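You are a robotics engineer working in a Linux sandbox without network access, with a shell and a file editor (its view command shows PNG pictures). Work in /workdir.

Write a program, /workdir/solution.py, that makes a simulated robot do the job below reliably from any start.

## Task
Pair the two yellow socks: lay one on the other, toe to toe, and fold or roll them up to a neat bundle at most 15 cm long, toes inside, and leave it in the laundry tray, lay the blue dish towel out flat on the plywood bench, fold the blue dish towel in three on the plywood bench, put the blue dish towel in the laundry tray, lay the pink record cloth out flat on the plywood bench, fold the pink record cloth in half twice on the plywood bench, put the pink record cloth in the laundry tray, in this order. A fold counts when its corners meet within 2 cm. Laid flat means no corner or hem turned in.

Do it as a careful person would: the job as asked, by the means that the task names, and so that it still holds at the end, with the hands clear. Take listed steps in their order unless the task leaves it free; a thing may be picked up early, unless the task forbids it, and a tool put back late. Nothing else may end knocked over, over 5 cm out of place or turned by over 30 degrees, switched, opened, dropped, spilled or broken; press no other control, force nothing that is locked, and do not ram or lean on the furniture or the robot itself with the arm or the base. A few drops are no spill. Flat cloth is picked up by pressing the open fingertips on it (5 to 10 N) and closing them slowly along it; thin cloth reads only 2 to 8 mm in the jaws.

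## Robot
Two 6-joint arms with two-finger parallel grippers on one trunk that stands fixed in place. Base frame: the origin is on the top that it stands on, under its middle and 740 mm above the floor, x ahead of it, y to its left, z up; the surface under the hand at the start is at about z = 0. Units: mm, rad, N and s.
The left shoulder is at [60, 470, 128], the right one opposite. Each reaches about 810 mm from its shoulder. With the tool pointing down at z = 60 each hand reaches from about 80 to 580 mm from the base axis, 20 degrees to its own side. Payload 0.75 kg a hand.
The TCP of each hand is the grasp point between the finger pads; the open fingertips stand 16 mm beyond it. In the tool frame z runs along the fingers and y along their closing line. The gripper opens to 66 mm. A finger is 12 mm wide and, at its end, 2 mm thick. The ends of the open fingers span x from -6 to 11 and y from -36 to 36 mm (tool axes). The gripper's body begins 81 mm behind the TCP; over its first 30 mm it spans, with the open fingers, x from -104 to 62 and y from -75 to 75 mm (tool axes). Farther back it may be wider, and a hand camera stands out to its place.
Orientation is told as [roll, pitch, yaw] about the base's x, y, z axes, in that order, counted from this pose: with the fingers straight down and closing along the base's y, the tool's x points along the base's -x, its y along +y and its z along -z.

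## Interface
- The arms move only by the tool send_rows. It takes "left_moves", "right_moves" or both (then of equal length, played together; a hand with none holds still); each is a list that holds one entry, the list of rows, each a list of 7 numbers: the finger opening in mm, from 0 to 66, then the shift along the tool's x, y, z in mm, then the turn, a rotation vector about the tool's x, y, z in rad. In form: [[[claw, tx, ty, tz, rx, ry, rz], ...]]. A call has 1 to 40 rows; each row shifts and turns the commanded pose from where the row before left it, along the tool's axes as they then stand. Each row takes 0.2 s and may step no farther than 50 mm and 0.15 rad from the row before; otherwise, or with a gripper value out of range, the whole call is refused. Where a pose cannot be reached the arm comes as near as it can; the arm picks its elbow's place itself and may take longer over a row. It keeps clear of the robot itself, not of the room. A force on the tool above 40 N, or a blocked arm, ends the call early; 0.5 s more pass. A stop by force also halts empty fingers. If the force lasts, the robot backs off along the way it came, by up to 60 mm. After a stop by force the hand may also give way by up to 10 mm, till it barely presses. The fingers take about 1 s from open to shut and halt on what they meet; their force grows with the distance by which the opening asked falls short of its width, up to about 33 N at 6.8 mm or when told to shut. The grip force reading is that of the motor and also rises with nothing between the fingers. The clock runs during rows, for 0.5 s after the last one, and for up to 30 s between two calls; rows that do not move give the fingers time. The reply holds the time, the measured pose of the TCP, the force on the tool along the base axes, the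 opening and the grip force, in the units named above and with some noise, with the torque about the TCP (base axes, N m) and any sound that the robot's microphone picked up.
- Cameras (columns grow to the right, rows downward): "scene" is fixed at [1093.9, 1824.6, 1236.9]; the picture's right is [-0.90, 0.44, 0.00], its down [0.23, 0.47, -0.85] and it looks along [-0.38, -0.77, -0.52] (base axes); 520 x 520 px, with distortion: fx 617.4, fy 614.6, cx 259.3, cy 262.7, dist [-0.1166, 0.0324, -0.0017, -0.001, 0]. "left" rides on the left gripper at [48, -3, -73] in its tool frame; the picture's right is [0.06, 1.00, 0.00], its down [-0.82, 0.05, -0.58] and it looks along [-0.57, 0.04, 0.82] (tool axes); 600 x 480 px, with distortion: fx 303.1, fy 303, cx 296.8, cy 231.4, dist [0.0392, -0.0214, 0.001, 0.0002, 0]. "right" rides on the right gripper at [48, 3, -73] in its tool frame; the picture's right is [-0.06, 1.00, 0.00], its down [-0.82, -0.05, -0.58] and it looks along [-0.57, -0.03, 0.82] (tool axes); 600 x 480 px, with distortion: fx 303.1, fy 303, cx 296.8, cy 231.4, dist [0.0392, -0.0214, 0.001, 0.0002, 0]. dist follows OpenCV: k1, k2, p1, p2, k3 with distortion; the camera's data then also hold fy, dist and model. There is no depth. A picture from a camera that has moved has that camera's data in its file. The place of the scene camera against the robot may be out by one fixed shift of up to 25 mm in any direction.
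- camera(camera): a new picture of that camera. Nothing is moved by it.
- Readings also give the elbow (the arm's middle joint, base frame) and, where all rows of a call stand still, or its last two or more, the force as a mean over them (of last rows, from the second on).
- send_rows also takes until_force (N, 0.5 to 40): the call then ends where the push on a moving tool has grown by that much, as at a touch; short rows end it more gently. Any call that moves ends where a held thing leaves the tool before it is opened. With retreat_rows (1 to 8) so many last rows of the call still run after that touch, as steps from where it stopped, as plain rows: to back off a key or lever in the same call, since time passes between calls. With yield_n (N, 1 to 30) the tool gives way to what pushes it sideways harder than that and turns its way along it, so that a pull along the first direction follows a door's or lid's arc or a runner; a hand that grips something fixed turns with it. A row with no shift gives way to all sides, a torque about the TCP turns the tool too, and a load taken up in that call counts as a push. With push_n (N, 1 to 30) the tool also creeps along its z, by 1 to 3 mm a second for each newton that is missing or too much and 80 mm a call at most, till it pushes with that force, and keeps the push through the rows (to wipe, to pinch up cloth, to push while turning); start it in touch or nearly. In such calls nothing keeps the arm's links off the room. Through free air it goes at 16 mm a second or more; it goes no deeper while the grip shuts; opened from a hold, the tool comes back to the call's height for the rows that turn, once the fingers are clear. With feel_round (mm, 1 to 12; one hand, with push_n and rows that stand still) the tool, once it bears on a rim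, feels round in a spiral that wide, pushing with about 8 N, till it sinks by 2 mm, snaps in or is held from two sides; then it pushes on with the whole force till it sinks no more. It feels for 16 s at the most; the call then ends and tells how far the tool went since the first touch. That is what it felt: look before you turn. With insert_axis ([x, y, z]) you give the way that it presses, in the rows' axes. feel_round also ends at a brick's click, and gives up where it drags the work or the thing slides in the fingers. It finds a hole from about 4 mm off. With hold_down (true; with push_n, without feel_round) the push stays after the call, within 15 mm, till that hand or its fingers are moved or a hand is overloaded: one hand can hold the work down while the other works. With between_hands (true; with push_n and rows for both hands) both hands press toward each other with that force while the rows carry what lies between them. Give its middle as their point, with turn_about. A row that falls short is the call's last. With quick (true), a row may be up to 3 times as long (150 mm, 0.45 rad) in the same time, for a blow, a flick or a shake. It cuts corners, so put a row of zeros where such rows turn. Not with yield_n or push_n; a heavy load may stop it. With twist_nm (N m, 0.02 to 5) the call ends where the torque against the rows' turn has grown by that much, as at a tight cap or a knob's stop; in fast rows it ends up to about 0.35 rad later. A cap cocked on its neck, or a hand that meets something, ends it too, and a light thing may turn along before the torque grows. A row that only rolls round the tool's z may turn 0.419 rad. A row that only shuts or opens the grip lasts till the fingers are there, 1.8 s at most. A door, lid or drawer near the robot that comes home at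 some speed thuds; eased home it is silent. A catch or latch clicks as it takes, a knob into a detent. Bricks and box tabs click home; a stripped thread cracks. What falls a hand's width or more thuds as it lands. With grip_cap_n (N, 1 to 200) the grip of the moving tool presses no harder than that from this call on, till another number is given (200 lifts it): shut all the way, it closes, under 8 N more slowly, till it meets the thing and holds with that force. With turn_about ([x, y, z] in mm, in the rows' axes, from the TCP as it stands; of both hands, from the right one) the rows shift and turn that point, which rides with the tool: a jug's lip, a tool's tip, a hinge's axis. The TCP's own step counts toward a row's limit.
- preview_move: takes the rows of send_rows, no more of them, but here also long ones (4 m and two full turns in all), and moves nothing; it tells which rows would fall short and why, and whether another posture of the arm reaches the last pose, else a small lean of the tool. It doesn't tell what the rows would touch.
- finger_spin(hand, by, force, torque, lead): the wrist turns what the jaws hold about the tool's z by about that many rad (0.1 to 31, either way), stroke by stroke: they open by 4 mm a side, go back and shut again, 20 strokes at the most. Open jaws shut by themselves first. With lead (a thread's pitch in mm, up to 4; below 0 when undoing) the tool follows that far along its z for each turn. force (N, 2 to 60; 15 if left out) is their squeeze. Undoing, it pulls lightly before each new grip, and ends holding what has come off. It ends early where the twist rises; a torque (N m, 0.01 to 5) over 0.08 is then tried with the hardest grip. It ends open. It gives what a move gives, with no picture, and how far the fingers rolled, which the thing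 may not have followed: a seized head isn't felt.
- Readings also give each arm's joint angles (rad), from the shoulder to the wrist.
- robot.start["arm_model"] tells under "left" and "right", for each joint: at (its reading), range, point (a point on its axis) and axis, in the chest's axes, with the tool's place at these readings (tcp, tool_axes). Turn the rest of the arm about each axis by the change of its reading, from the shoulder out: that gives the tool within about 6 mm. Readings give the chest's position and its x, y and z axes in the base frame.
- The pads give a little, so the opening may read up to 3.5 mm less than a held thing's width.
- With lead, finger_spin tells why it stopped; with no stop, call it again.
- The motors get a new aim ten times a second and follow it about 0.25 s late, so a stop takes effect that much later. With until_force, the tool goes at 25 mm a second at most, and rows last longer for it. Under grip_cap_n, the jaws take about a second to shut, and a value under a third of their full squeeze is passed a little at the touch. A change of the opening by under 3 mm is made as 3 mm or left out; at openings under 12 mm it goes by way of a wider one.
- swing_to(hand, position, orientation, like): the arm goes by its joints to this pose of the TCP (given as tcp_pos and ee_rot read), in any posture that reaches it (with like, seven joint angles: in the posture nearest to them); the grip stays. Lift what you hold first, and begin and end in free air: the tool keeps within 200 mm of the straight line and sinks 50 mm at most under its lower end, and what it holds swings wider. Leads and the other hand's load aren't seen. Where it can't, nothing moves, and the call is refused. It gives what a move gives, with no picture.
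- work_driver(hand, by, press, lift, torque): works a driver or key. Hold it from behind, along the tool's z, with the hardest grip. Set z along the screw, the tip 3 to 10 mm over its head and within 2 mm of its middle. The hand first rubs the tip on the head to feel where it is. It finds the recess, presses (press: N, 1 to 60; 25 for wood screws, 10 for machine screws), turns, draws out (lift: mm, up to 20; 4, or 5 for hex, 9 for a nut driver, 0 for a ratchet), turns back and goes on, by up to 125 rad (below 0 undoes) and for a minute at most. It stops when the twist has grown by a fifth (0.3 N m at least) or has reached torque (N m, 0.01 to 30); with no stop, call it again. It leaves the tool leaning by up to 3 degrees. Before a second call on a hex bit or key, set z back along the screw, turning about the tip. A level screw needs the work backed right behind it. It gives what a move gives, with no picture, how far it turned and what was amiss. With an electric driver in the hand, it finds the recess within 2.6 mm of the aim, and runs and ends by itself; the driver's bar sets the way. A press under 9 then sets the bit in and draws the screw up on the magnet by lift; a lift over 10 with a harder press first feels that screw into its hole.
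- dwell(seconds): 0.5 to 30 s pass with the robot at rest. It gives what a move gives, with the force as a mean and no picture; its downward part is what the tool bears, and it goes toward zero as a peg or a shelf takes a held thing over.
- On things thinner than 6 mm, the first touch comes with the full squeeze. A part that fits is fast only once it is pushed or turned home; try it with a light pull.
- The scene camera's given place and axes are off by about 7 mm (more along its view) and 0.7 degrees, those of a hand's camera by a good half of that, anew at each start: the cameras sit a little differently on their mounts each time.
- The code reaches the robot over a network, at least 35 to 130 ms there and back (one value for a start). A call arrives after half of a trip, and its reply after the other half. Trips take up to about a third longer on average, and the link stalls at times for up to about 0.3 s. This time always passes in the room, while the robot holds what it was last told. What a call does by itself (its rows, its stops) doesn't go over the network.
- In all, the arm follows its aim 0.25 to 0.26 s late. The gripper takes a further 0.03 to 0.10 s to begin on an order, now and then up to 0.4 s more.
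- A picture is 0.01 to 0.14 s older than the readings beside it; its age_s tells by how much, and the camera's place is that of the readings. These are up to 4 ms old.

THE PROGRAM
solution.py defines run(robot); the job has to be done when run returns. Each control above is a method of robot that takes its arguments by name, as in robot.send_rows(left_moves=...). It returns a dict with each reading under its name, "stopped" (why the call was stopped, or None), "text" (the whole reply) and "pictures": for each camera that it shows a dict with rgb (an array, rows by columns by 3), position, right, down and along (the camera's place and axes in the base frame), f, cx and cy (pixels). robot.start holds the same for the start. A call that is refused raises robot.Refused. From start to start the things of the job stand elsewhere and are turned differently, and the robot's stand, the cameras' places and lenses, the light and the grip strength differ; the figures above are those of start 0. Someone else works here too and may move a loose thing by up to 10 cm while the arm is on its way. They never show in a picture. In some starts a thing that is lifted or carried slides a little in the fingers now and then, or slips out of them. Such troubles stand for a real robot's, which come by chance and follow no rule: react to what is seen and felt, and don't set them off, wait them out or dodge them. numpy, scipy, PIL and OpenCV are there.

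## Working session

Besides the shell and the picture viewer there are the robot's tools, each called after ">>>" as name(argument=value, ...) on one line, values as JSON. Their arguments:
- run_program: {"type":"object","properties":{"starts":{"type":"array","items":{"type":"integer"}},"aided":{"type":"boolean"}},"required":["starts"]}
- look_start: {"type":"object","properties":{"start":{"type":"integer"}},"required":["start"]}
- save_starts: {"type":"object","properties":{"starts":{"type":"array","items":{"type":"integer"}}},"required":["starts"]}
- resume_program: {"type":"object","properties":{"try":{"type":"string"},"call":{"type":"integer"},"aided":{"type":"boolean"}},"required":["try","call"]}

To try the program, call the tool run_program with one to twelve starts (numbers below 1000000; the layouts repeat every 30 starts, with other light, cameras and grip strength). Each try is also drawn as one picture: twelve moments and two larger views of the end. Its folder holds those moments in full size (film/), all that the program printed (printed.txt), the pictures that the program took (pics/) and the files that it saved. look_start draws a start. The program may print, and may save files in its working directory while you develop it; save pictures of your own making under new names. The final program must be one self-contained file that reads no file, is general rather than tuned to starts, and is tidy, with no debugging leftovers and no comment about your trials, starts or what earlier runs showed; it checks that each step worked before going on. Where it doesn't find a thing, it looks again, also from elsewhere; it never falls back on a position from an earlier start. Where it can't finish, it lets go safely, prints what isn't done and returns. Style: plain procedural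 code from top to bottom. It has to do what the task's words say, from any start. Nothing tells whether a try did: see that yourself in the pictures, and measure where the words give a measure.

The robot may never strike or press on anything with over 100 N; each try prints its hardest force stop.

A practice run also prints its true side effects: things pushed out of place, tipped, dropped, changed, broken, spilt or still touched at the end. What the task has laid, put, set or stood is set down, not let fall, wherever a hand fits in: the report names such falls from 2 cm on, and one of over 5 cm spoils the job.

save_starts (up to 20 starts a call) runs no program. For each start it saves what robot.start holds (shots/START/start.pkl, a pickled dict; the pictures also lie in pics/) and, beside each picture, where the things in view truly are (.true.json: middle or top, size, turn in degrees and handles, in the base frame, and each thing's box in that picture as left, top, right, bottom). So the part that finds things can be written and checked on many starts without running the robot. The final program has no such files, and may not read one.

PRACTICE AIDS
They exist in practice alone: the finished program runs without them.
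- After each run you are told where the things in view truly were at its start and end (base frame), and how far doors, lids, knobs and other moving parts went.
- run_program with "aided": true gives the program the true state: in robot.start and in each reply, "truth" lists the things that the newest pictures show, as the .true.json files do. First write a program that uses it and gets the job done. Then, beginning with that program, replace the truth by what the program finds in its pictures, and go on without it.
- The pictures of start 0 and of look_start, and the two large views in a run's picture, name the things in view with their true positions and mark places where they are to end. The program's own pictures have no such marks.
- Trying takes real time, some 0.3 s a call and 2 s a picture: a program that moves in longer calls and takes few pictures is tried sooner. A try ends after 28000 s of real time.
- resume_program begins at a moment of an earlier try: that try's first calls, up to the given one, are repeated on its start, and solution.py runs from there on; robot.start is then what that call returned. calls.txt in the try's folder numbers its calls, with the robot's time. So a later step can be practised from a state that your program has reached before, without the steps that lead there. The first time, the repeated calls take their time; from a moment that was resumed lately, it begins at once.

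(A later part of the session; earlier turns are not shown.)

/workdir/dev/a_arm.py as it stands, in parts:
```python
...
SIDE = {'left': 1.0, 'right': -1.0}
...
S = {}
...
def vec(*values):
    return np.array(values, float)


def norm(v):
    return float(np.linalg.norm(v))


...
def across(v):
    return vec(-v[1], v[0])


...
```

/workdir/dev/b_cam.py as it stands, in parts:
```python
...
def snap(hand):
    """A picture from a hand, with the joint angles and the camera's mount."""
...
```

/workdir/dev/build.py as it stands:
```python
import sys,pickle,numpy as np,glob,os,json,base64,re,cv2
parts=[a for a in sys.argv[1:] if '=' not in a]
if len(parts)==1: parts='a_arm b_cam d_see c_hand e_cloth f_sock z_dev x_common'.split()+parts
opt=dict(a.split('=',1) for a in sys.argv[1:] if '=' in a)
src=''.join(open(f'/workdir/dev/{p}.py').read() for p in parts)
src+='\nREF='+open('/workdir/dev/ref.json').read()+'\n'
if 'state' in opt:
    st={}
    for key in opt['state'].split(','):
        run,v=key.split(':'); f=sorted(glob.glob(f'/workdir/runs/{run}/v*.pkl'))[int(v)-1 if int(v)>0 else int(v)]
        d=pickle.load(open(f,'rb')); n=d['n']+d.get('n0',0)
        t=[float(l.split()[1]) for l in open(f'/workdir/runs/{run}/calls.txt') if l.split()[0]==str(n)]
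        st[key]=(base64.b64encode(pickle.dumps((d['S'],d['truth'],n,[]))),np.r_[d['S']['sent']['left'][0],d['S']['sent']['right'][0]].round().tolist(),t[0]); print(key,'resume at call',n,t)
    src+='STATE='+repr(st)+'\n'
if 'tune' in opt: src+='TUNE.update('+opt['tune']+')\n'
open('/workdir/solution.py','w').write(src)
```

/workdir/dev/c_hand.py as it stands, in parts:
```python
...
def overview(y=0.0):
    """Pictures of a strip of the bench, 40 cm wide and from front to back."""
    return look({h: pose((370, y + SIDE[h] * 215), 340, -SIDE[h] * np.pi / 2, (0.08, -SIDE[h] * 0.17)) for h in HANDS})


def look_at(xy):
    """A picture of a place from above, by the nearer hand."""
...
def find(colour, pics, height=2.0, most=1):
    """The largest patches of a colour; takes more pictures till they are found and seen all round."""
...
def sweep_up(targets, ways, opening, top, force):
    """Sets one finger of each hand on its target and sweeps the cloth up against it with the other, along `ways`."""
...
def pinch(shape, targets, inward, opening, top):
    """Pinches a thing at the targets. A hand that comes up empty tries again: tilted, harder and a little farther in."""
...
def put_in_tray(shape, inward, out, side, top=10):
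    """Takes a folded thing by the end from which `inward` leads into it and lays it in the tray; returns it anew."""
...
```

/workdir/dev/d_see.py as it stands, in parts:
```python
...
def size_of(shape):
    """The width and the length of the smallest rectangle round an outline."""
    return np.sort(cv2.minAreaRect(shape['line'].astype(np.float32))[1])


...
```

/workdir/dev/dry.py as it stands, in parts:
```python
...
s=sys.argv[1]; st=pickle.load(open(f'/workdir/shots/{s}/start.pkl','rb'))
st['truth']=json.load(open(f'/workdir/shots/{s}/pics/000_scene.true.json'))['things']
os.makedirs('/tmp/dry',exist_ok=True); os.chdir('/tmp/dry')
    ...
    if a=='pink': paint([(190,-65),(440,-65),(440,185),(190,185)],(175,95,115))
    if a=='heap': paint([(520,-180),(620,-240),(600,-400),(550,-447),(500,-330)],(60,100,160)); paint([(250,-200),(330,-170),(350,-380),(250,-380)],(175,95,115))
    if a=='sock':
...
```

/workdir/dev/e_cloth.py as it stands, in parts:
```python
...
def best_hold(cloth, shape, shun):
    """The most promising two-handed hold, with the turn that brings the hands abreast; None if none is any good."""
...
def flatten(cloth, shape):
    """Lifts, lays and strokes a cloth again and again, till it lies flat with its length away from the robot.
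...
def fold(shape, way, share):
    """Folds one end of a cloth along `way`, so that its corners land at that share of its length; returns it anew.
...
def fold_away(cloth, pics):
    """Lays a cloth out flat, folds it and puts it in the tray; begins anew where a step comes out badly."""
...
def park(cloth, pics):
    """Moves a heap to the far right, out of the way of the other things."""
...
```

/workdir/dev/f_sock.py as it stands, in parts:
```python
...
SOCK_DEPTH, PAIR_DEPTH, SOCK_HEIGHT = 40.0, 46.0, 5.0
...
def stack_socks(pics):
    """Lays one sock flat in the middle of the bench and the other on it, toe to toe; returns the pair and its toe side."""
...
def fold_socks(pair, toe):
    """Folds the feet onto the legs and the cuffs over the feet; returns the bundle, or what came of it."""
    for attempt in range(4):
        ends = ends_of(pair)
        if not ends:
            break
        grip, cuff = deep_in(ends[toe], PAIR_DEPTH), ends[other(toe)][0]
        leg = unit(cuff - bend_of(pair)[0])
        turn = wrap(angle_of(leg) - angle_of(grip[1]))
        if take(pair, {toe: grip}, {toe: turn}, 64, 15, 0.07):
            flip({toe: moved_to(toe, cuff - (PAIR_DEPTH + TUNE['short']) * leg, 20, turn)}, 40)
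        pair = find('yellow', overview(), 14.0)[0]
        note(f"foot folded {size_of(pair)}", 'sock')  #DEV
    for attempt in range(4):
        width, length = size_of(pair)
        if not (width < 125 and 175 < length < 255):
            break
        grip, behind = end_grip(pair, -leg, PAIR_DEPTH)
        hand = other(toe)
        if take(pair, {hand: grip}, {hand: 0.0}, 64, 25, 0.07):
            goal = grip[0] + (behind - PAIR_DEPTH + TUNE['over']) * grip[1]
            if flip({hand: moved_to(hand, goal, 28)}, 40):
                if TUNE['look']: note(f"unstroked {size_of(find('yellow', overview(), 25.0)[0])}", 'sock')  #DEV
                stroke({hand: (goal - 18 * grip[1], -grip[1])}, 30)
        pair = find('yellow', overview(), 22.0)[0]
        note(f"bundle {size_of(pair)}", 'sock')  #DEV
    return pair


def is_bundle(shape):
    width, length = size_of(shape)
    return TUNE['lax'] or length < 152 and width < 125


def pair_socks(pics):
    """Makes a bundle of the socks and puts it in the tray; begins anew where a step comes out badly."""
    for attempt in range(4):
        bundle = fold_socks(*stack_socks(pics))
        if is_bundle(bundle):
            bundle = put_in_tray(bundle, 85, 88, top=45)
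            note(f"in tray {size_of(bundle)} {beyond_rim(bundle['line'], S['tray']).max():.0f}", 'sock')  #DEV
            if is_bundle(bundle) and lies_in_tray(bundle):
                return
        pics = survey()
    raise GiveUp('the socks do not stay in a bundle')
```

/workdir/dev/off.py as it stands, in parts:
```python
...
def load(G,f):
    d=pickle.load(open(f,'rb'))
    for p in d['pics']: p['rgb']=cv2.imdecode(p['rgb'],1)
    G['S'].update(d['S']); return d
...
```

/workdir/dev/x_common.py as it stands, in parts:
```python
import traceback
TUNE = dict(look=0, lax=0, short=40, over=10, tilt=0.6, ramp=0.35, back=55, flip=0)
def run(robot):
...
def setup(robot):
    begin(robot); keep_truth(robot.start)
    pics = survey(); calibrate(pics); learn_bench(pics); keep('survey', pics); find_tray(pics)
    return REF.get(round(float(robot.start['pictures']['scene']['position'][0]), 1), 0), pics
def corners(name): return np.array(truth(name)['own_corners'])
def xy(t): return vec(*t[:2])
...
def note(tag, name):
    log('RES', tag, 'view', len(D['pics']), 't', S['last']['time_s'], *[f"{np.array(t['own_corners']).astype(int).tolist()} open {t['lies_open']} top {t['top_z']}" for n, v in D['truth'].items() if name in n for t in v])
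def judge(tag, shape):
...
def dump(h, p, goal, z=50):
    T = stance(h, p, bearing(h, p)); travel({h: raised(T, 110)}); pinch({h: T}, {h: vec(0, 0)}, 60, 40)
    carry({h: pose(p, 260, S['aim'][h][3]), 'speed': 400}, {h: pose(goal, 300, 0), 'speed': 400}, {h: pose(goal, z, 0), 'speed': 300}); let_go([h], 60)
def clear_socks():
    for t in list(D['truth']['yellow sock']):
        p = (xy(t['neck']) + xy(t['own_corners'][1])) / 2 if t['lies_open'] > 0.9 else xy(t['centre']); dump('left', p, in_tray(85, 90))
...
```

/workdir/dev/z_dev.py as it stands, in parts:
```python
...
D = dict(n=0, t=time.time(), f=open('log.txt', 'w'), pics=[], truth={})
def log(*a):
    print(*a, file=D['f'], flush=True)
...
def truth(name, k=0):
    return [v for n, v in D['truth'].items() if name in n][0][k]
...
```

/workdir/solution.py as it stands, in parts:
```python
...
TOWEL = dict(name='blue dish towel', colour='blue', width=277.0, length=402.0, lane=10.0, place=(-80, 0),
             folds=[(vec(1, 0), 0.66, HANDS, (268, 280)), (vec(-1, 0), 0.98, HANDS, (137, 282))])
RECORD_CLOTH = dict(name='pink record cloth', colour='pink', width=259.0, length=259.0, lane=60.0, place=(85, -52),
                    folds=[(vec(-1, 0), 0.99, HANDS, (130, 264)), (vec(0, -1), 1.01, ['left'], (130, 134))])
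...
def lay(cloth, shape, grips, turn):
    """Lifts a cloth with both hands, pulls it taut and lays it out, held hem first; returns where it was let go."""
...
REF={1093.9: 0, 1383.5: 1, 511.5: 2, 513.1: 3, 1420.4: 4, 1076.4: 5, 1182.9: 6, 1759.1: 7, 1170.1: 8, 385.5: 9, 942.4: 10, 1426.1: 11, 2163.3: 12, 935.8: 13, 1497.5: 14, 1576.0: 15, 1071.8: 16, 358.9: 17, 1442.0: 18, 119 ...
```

View /workdir/pics/v1.png

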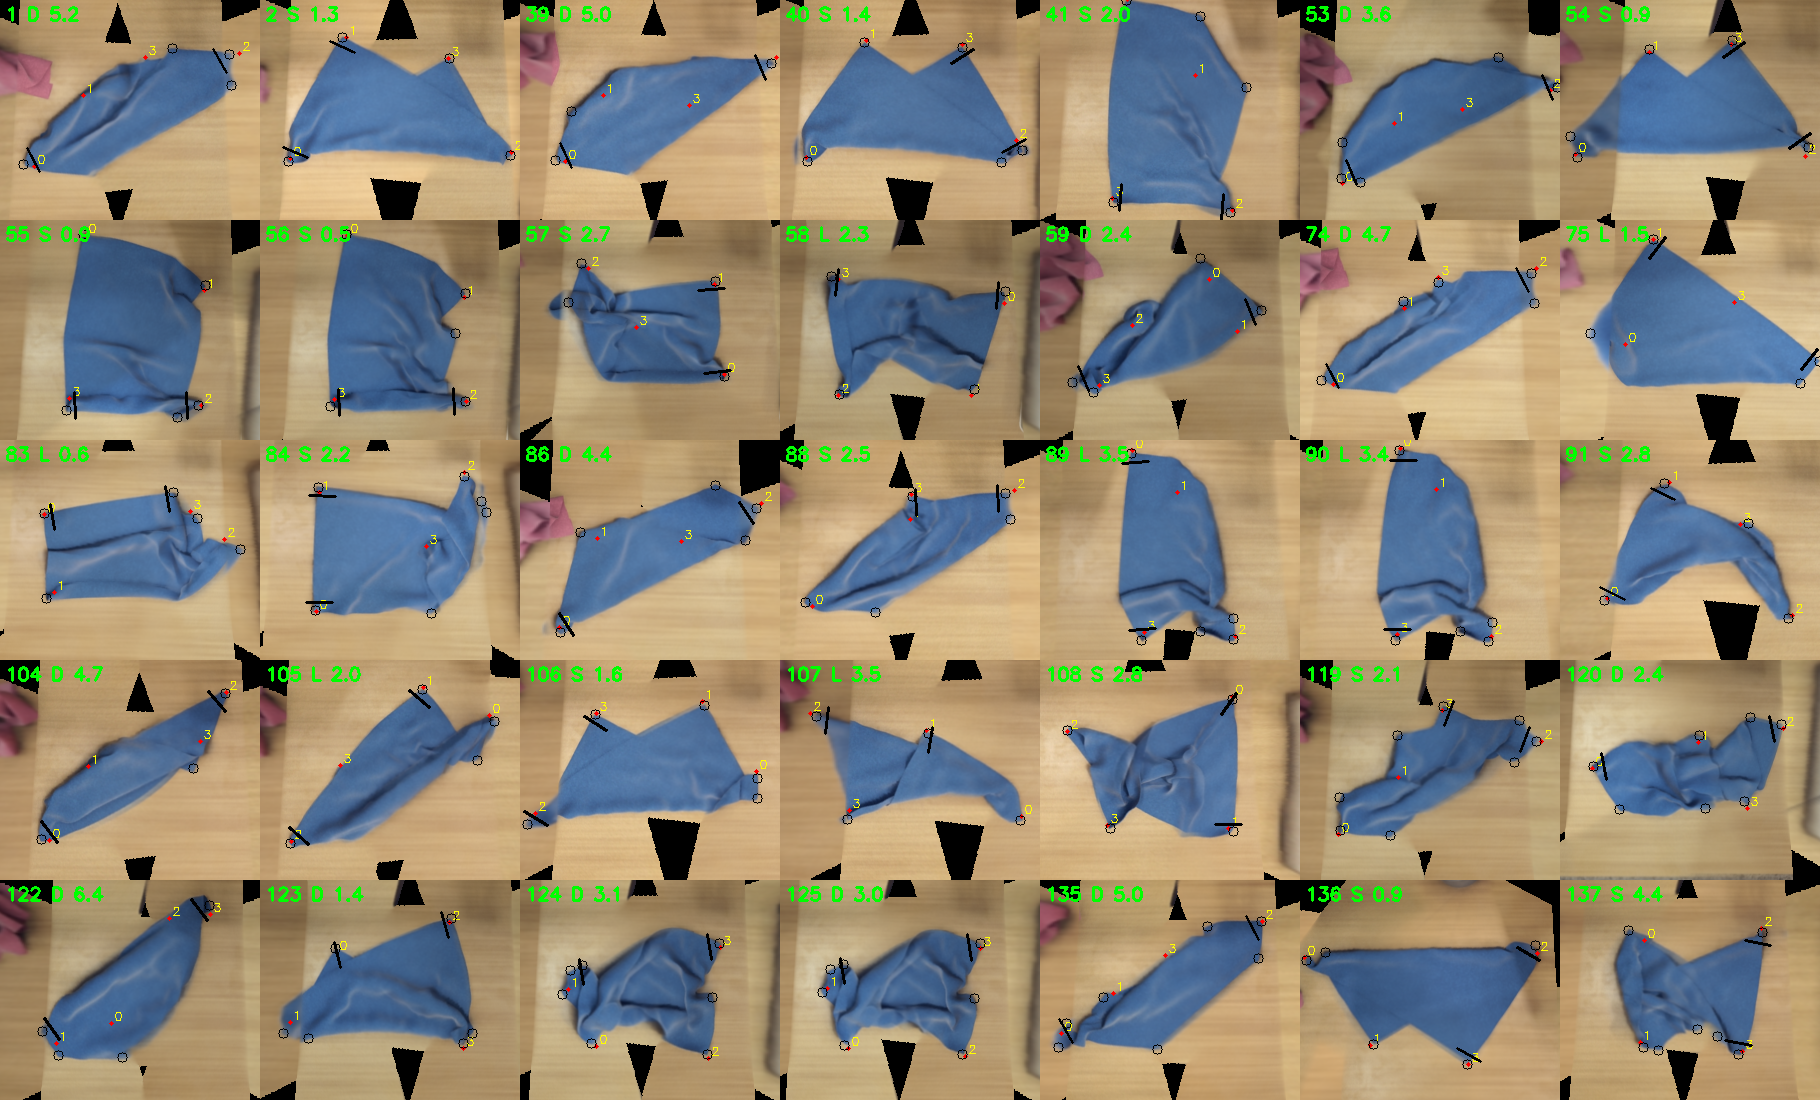

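```bash
cd /workdir/dev; python - <<'EOF'
import re,json,glob
def sub(f, a, b, n=1):
    s=open(f).read(); assert s.count(a)>=1, (f,a); open(f,'w').write(s.replace(a,b) if n==0 else s.replace(a,b,n))
sub('f_sock.py',"(PAIR_DEPTH + TUNE['short']) * leg","(PAIR_DEPTH + 40) * leg")
sub('f_sock.py',"PAIR_DEPTH + TUNE['over'])","PAIR_DEPTH + 18)")
sub('f_sock.py',"""                if TUNE['look']: note(f"unstroked {size_of(find('yellow', overview(), 25.0)[0])}", 'sock')  #DEV\n""","")
sub('f_sock.py',"return TUNE['lax'] or length < 152 and width < 125","return length < 150 and width < 125")
sub('f_sock.py',"""        bundle = fold_socks(*stack_socks(pics))
        if is_bundle(bundle):
            bundle = put_in_tray(bundle, 85, 88, top=45)
""","""        pair, toe = stack_socks(pics)
        bundle = fold_socks(pair, toe)
        if is_bundle(bundle):
            inward = vec(0, -SIDE[toe])
            if TUNE['side']: inward = vec(1, 0)  #DEV
            bundle = put_in_tray(bundle, inward, 85, 88, top=45)
""")
sub('x_common.py',"TUNE = dict(look=0, lax=0, short=40, over=10, tilt=0.6, ramp=0.35, back=55, flip=0)","""TUNE = dict(side=0)
RNG = np.random.default_rng(int(time.time() * 1000) % 100000)
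def probe(tag, grips, top):
    if top or not grips or not D['truth']: return
    snap(list(grips)[0]); allc = np.array([c for n, v in D['truth'].items() if 'cloth' in n or 'towel' in n for t in v for c in t['own_corners']])
    out = []
    for h, (at, inward) in grips.items():
        d = allc[:, :2] - at; near = np.argsort(np.linalg.norm(d + 50 * inward, axis=1))[:2]
        out.append(h[0] + ' ' + ' '.join(f"({-d[k] @ inward:.0f},{d[k] @ across(inward):.0f},{allc[k, 2]:.0f})" for k in near if norm(d[k] + 50 * inward) < 70))
    log('RES probe', tag, *out)""")
sub('x_common.py',"return REF.get(round(float(robot.start['pictures']['scene']['position'][0]), 1), 0), pics","return int(np.argmin([norm(vec(*c) - xy(truth('laundry')['centre'])) for c in REF])), pics")
sub('x_common.py',"pinch({h: T}, {h: vec(0, 0)}, 60, 40)","sweep_up({h: T}, {h: vec(0, 0)}, 60, 40, 7)")
sub('x_common.py',"""open {t['lies_open']} top {t['top_z']}\"""","""open {t['lies_open']} top {t['top_z']} size {t.get('size')}\"""")
ref=[]
for s in range(30):
    t=json.load(open(f'/workdir/shots/{s}/pics/000_scene.true.json'))['things']
    ref.append([x for x in t if 'laundry' in x['name']][0]['centre'][:2])
    if s==0: print([x for x in t if 'sock' in x['name']][0])
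json.dump(ref,open('ref.json','w')); print(ref)
EOF
cat > x6.py <<'EOF'
def main(robot):
    s, pics = setup(robot); D['cap'] = 540
    TUNE.update(side=s in (12, 3)); log('RES', s, TUNE)
    order = 'sbp' if s in (9, 12, 3, 0) else 'bp' if s in (10, 18, 4, 8) else 'pb'
    if order[0] != 'p': park(RECORD_CLOTH, pics)
    if order[0] != 's': clear_socks()
    for k in order:
        if k == 's': pair_socks(overview(60))
        else: fold_away(TOWEL if k == 'b' else RECORD_CLOTH, look_at(xy(truth('blue' if k == 'b' else 'pink')['centre'])))
        log('RES done', k, S['last']['time_s'])
EOF
cat > x7.py <<'EOF'
def main(robot):
    s, pics = setup(robot); global has_size; has_size = lambda *a: True; log('RES', s)
    import sys
    if 'blue' in sys.argv:
        sh = find('blue', overview())[0]
        lay(TOWEL, sh, *best_hold(TOWEL, sh, []))
        lay(TOWEL, sh, dict(left=(vec(525, 130), vec(-1, 0)), right=(vec(525, -115), vec(-1, 0))), 0.0)
        lay(TOWEL, sh, dict(left=(vec(200, 100), vec(1, 0)), right=(vec(200, -80), vec(1, 0))), 0.0)
        for w in (1, -1): fold(sh, vec(w, 0), 0.66)
        put_in_tray(find('pink', pics)[0], vec(0, 1), 85, 88, 45)
    if 'pink' in sys.argv:
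        sh = find('pink', overview())[0]; lay(RECORD_CLOTH, sh, *best_hold(RECORD_CLOTH, sh, []))
        sh, held = flatten(RECORD_CLOTH, sh)
        for w in (1, -1): fold(sh, vec(w, 0), 1.0)
        put_in_tray(sh, vec(1, 0), 85, 88, 45)
    if 'half' in sys.argv:
        sh = find('pink', overview())[0]; fold(sh, vec(0, -1), 1.0); put_in_tray(sh, vec(0, -1), 85, -52)
    if 'sock' in sys.argv: clear_socks()
EOF
sed -i "s/^    if a=='heap'/    if a=='half': paint([(190,-65),(320,-65),(320,195),(190,195)],(175,95,115))\n    if a=='heap'/" dry.py
python build.py x7; for a in blue pink half sock; do python dry.py 4 $a; grep -h "^RES\|Error\|line " /tmp/dry/log.txt | cut -c1-220; done
```

```text
{'name': 'yellow sock', 'centre': [526.0, 7.0, 3.0], 'corners': [[474.0, 195.0, 3.0], [572.0, -154.0, 1.0], [628.0, -145.0, 6.0], [548.0, 182.0, 6.0]], 'top_z': 11.0, 'own_corners': [[625.0, -149.0, 7.0], [449.0, -27.0, 2.0], [474.0, 195.0, 3.0], [548.0, 182.0, 6.0]], 'lies_open': 1.0, 'neck': [546.0, -15.0, 3.0], 'box': [138, 264, 210, 308]}
[[488.0, 440.0], [484.0, 447.0], [403.0, 449.0], [482.0, 432.0], [386.0, 456.0], [443.0, 432.0], [464.0, 410.0], [501.0, 439.0], [498.0, 444.0], [444.0, 451.0], [456.0, 435.0], [451.0, 423.0], [473.0, 428.0], [415.0, 445.0], [458.0, 423.0], [471.0, 409.0], [498.0, 415.0], [468.0, 443.0], [495.0, 410.0], [462.0, 408.0], [406.0, 445.0], [445.0, 440.0], [435.0, 430.0], [449.0, 439.0], [467.0, 403.0], [431.0, 454.0], [456.0, 415.0], [448.0, 449.0], [470.0, 443.0], [494.0, 410.0]]
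RES tray (array([454., 432.]), np.float64(0.0)) 0.53 [386.0, 456.0, 18.0] 91.0
RES 4
RES hold -5.3 ({'left': (array([523.  , 127.39]), array([-1.  ,  0.01])), 'right': (array([ 523., -114.]), array([-1., -0.]))}, 5.634998226700105e-06)
RES pinch 52 7 {'left': 'err=[-2.  2.] z=-4 F=10 -> 2/20 off=[ 0. -0.] lean=[-0.   -0.18] roll=0.000', 'right': 'err=[-2. -2.] z=-4 F=10 -> 2/20 off=[-0.  0.] lean=[-0.    0.18] roll=0.000'}
RES lay toward 244 390 [array([ 0.6 , -0.18]), array([0.6 , 0.18])]
RES down {'left': array([ 0., -0., -4.]), 'right': array([-0.,  0., -4.])}
RES probe before l  r 
RES probe ramp0.35 l  r 
RES probe ramp0 l  r 
RES pinch 52 7 {'left': 'err=[-2.  2.] z=-16 F=10 -> 2/20 off=[ 0. -0.] lean=[ 0.   -0.18] roll=0.000', 'right': 'err=[-2. -2.] z=-16 F=10 -> 2/20 off=[-0. -0.] lean=[0.   0.18] roll=0.000'}
RES lay toward 247 390 [array([ 0.6 , -0.18]), array([0.6 , 0.18])]
RES down {'left': array([  0.,  -0., -10.]), 'right': array([ -0.,   0., -10.])}
RES probe before l  r 
RES probe ramp0.35 l  r 
RES probe ramp0 l  r 
RES pinch 52 7 {'left': 'err=[-1.  3.] z=-16 F=10 -> 2/20 off=[ 0. -0.] lean=[ 0.   -0.36] roll=0.000', 'right': 'err=[-1. -3.] z=-16 F=10 -> 2/20 off=[-0.  0.] lean=[0.   0.36] roll=0.000'}
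RES stretch 180 442 [0, 0] [0, 0] ['2/20', '2/20'] None
RES lay away 422 352.0 [array([-0.2 , -0.18]), array([-0.6 ,  0.18])]
RES down {'left': array([  0.,  -0., -10.]), 'right': array([ -0.,   0., -10.])}
RES probe before l  r (63,4,45) (29,25,1)
RES probe ramp0.35 l  r (63,4,45) (29,25,1)
RES pinch 52 7 {'left': 'err=[-1.  3.] z=-16 F=10 -> 2/20 off=[ 0. -0.] lean=[-0.   -0.18] roll=0.000', 'right': 'err=[-1. -3.] z=-16 F=10 -> 2/20 off=[0. 0.] lean=[-0.    0.18] roll=0.000'}
RES fold [1. 0.] [[162.0, -130.0], [162.0, 147.0], [558.0, -130.0], [558.0, 143.0]] here {'left': array([-2.,  0.]), 'right': array([-4.,  0.])} there {'left': array([2., 4.]), 'right': array([ 4., -2.])} view 0 t 96.0 [
RES down {'left': array([  0.,  -0., -10.]), 'right': array([ -0.,   0., -10.])}
RES probe before l  r 
RES probe ramp0.35 l  r 
RES probe ramp0 l  r 
RES pinch 52 7 {'left': 'err=[-2.  2.] z=-16 F=10 -> 2/20 off=[ 0. -0.] lean=[-0.   -0.18] roll=0.000', 'right': 'err=[-2. -2.] z=-16 F=10 -> 2/20 off=[ 0. -0.] lean=[-0.    0.18] roll=0.000'}
RES fold [-1.  0.] [[558.0, 143.0], [558.0, -130.0], [162.0, 147.0], [162.0, -130.0]] here {'left': array([2., 4.]), 'right': array([ 4., -2.])} there {'left': array([-2.,  0.]), 'right': array([-4.,  0.])} view 0 t 123.
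RES down {'left': array([  0.,  -0., -10.]), 'right': array([  0.,   0., -10.])}
RES probe before l  r (28,-32,1)
RES probe ramp0.35 l  r (28,-32,1)
RES probe ramp0 l  r (28,-32,1)
RES tray (array([438., 450.]), np.float64(0.0)) 0.48 [386.0, 456.0, 18.0] 91.0
RES pinch 66.0 7 {'left': 'err=[-1.  3.] z=-16 F=10 -> 2/20 off=[ 0. -0.] lean=[ 0.62 -0.51] roll=0.000'}
RES down {'left': array([  0.,  -0., -10.])}
RES tray (array([462., 450.]), np.float64(0.0)) 0.48 [386.0, 456.0, 18.0] 91.0
RES end wall 14:57:05
RES tray (array([454., 432.]), np.float64(0.0)) 0.53 [386.0, 456.0, 18.0] 91.0
RES 4
RES hold -5.0 ({'left': (array([405., 168.]), array([-1.,  0.])), 'right': (array([405., -50.]), array([-1.,  0.]))}, 4.371138828673793e-08)
RES pinch 52 7 {'left': 'err=[-2.  2.] z=-4 F=10 -> 2/20 off=[ 0. -0.] lean=[-0.   -0.18] roll=0.000', 'right': 'err=[-2. -2.] z=-4 F=10 -> 2/20 off=[0. 0.] lean=[0.   0.18] roll=0.000'}
RES lay toward 223 259.0 [array([ 0.6 , -0.18]), array([0.6 , 0.18])]
RES down {'left': array([ 0., -0., -4.]), 'right': array([-0.,  0., -4.])}
RES probe before l  r 
RES probe ramp0.15 l  r 
RES probe ramp0 l  r 
RES flatten 0 share 0.95 view 0 t 37.4 [[418, -360, 1], [374, -311, 1], [328, -147, 1], [316, -234, 29]] open 0.32 top 41.0 size None
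RES flat? [[250.0, 250.0], [250.0, 250.0]] 4.7 []
RES pinch 52 7 {'left': 'err=[-1.  3.] z=-16 F=10 -> 2/20 off=[ 0. -0.] lean=[-0.   -0.18] roll=0.000', 'right': 'err=[-1. -3.] z=-16 F=10 -> 2/20 off=[0. 0.] lean=[0.   0.18] roll=0.000'}
RES fold [1. 0.] [[190.0, -66.0], [190.0, 184.0], [440.0, -66.0], [440.0, 184.0]] here {'left': array([0., 2.]), 'right': array([-2., -2.])} there {'left': array([0., 4.]), 'right': array([2., 0.])} view 0 t 45.8 [[418, 
RES down {'left': array([  0.,  -0., -10.]), 'right': array([  0.,   0., -10.])}
RES probe before l  r 
RES probe ramp0.15 l  r 
RES probe ramp0 l  r 
RES pinch 52 7 {'left': 'err=[-2.  2.] z=-16 F=10 -> 2/20 off=[ 0. -0.] lean=[-0.   -0.18] roll=0.000', 'right': 'err=[-2. -2.] z=-16 F=10 -> 2/20 off=[0. 0.] lean=[0.   0.18] roll=0.000'}
RES fold [-1.  0.] [[440.0, 184.0], [440.0, -66.0], [190.0, 184.0], [190.0, -66.0]] here {'left': array([0., 4.]), 'right': array([2., 0.])} there {'left': array([0., 2.]), 'right': array([-2., -2.])} view 0 t 72.7 [[418
RES down {'left': array([  0.,  -0., -10.]), 'right': array([  0.,   0., -10.])}
RES probe before l  r 
RES probe ramp0.15 l  r 
RES probe ramp0 l  r 
RES tray (array([438., 450.]), np.float64(0.0)) 0.48 [386.0, 456.0, 18.0] 91.0
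RES pinch 66.0 7 {'left': 'err=[-1.  3.] z=-16 F=10 -> 2/20 off=[ 0. -0.] lean=[0.1 0. ] roll=0.000'}
RES down {'left': array([  0.,  -0., -10.])}
RES tray (array([462., 450.]), np.float64(0.0)) 0.48 [386.0, 456.0, 18.0] 91.0
RES end wall 14:57:11
RES tray (array([454., 432.]), np.float64(0.0)) 0.53 [386.0, 456.0, 18.0] 91.0
RES 4
RES pinch 66.0 7 {'left': 'err=[-2.  3.] z=-4 F=10 -> 2/20 off=[ 0. -0.] lean=[-0.   -0.03] roll=0.000'}
RES fold [ 0. -1.] [[190.0, 194.0], [320.0, 194.0], [190.0, -66.0], [320.0, -66.0]] here {'left': array([-2.,  0.])} there {'left': array([0., 0.])} view 0 t 21.1 [[418, -360, 1], [374, -311, 1], [328, -147, 1], [316, -2
RES down {'left': array([ 0., -0., -4.])}
RES probe before l 
RES probe ramp0.35 l 
RES probe ramp0 l 
RES tray (array([438., 450.]), np.float64(0.0)) 0.48 [386.0, 456.0, 18.0] 91.0
RES pinch 66.0 7 {'left': 'err=[-2.  2.] z=-16 F=10 -> 2/20 off=[ 0. -0.] lean=[ 0.   -0.03] roll=0.000'}
RES down {'left': array([  0.,  -0., -10.])}
RES tray (array([462., 450.]), np.float64(0.0)) 0.48 [386.0, 456.0, 18.0] 91.0
RES end wall 14:57:17
RES tray (array([454., 432.]), np.float64(0.0)) 0.53 [386.0, 456.0, 18.0] 91.0
RES 4
RES pinch 60 7 {'left': 'err=[-2.  2.] z=-4 F=10 -> 2/20 off=[0. 0.] lean=[ 0.52 -0.46] roll=0.000'}
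RES pinch 60 7 {'left': 'err=[-1.  3.] z=-10 F=10 -> 2/20 off=[ 0. -0.] lean=[ 0. -0.] roll=0.000'}
RES end wall 14:57:19
```

```bash
cd /workdir/dev; python build.py x6; python dry.py 10 blue heap 2>&1 | tail -3; grep -h "crash\|Error" /tmp/dry/log.txt | tail -3
```

```text
crashed, see log
RES crashed <run_path>.GiveUp: the blue dish towel does not stay folded
```

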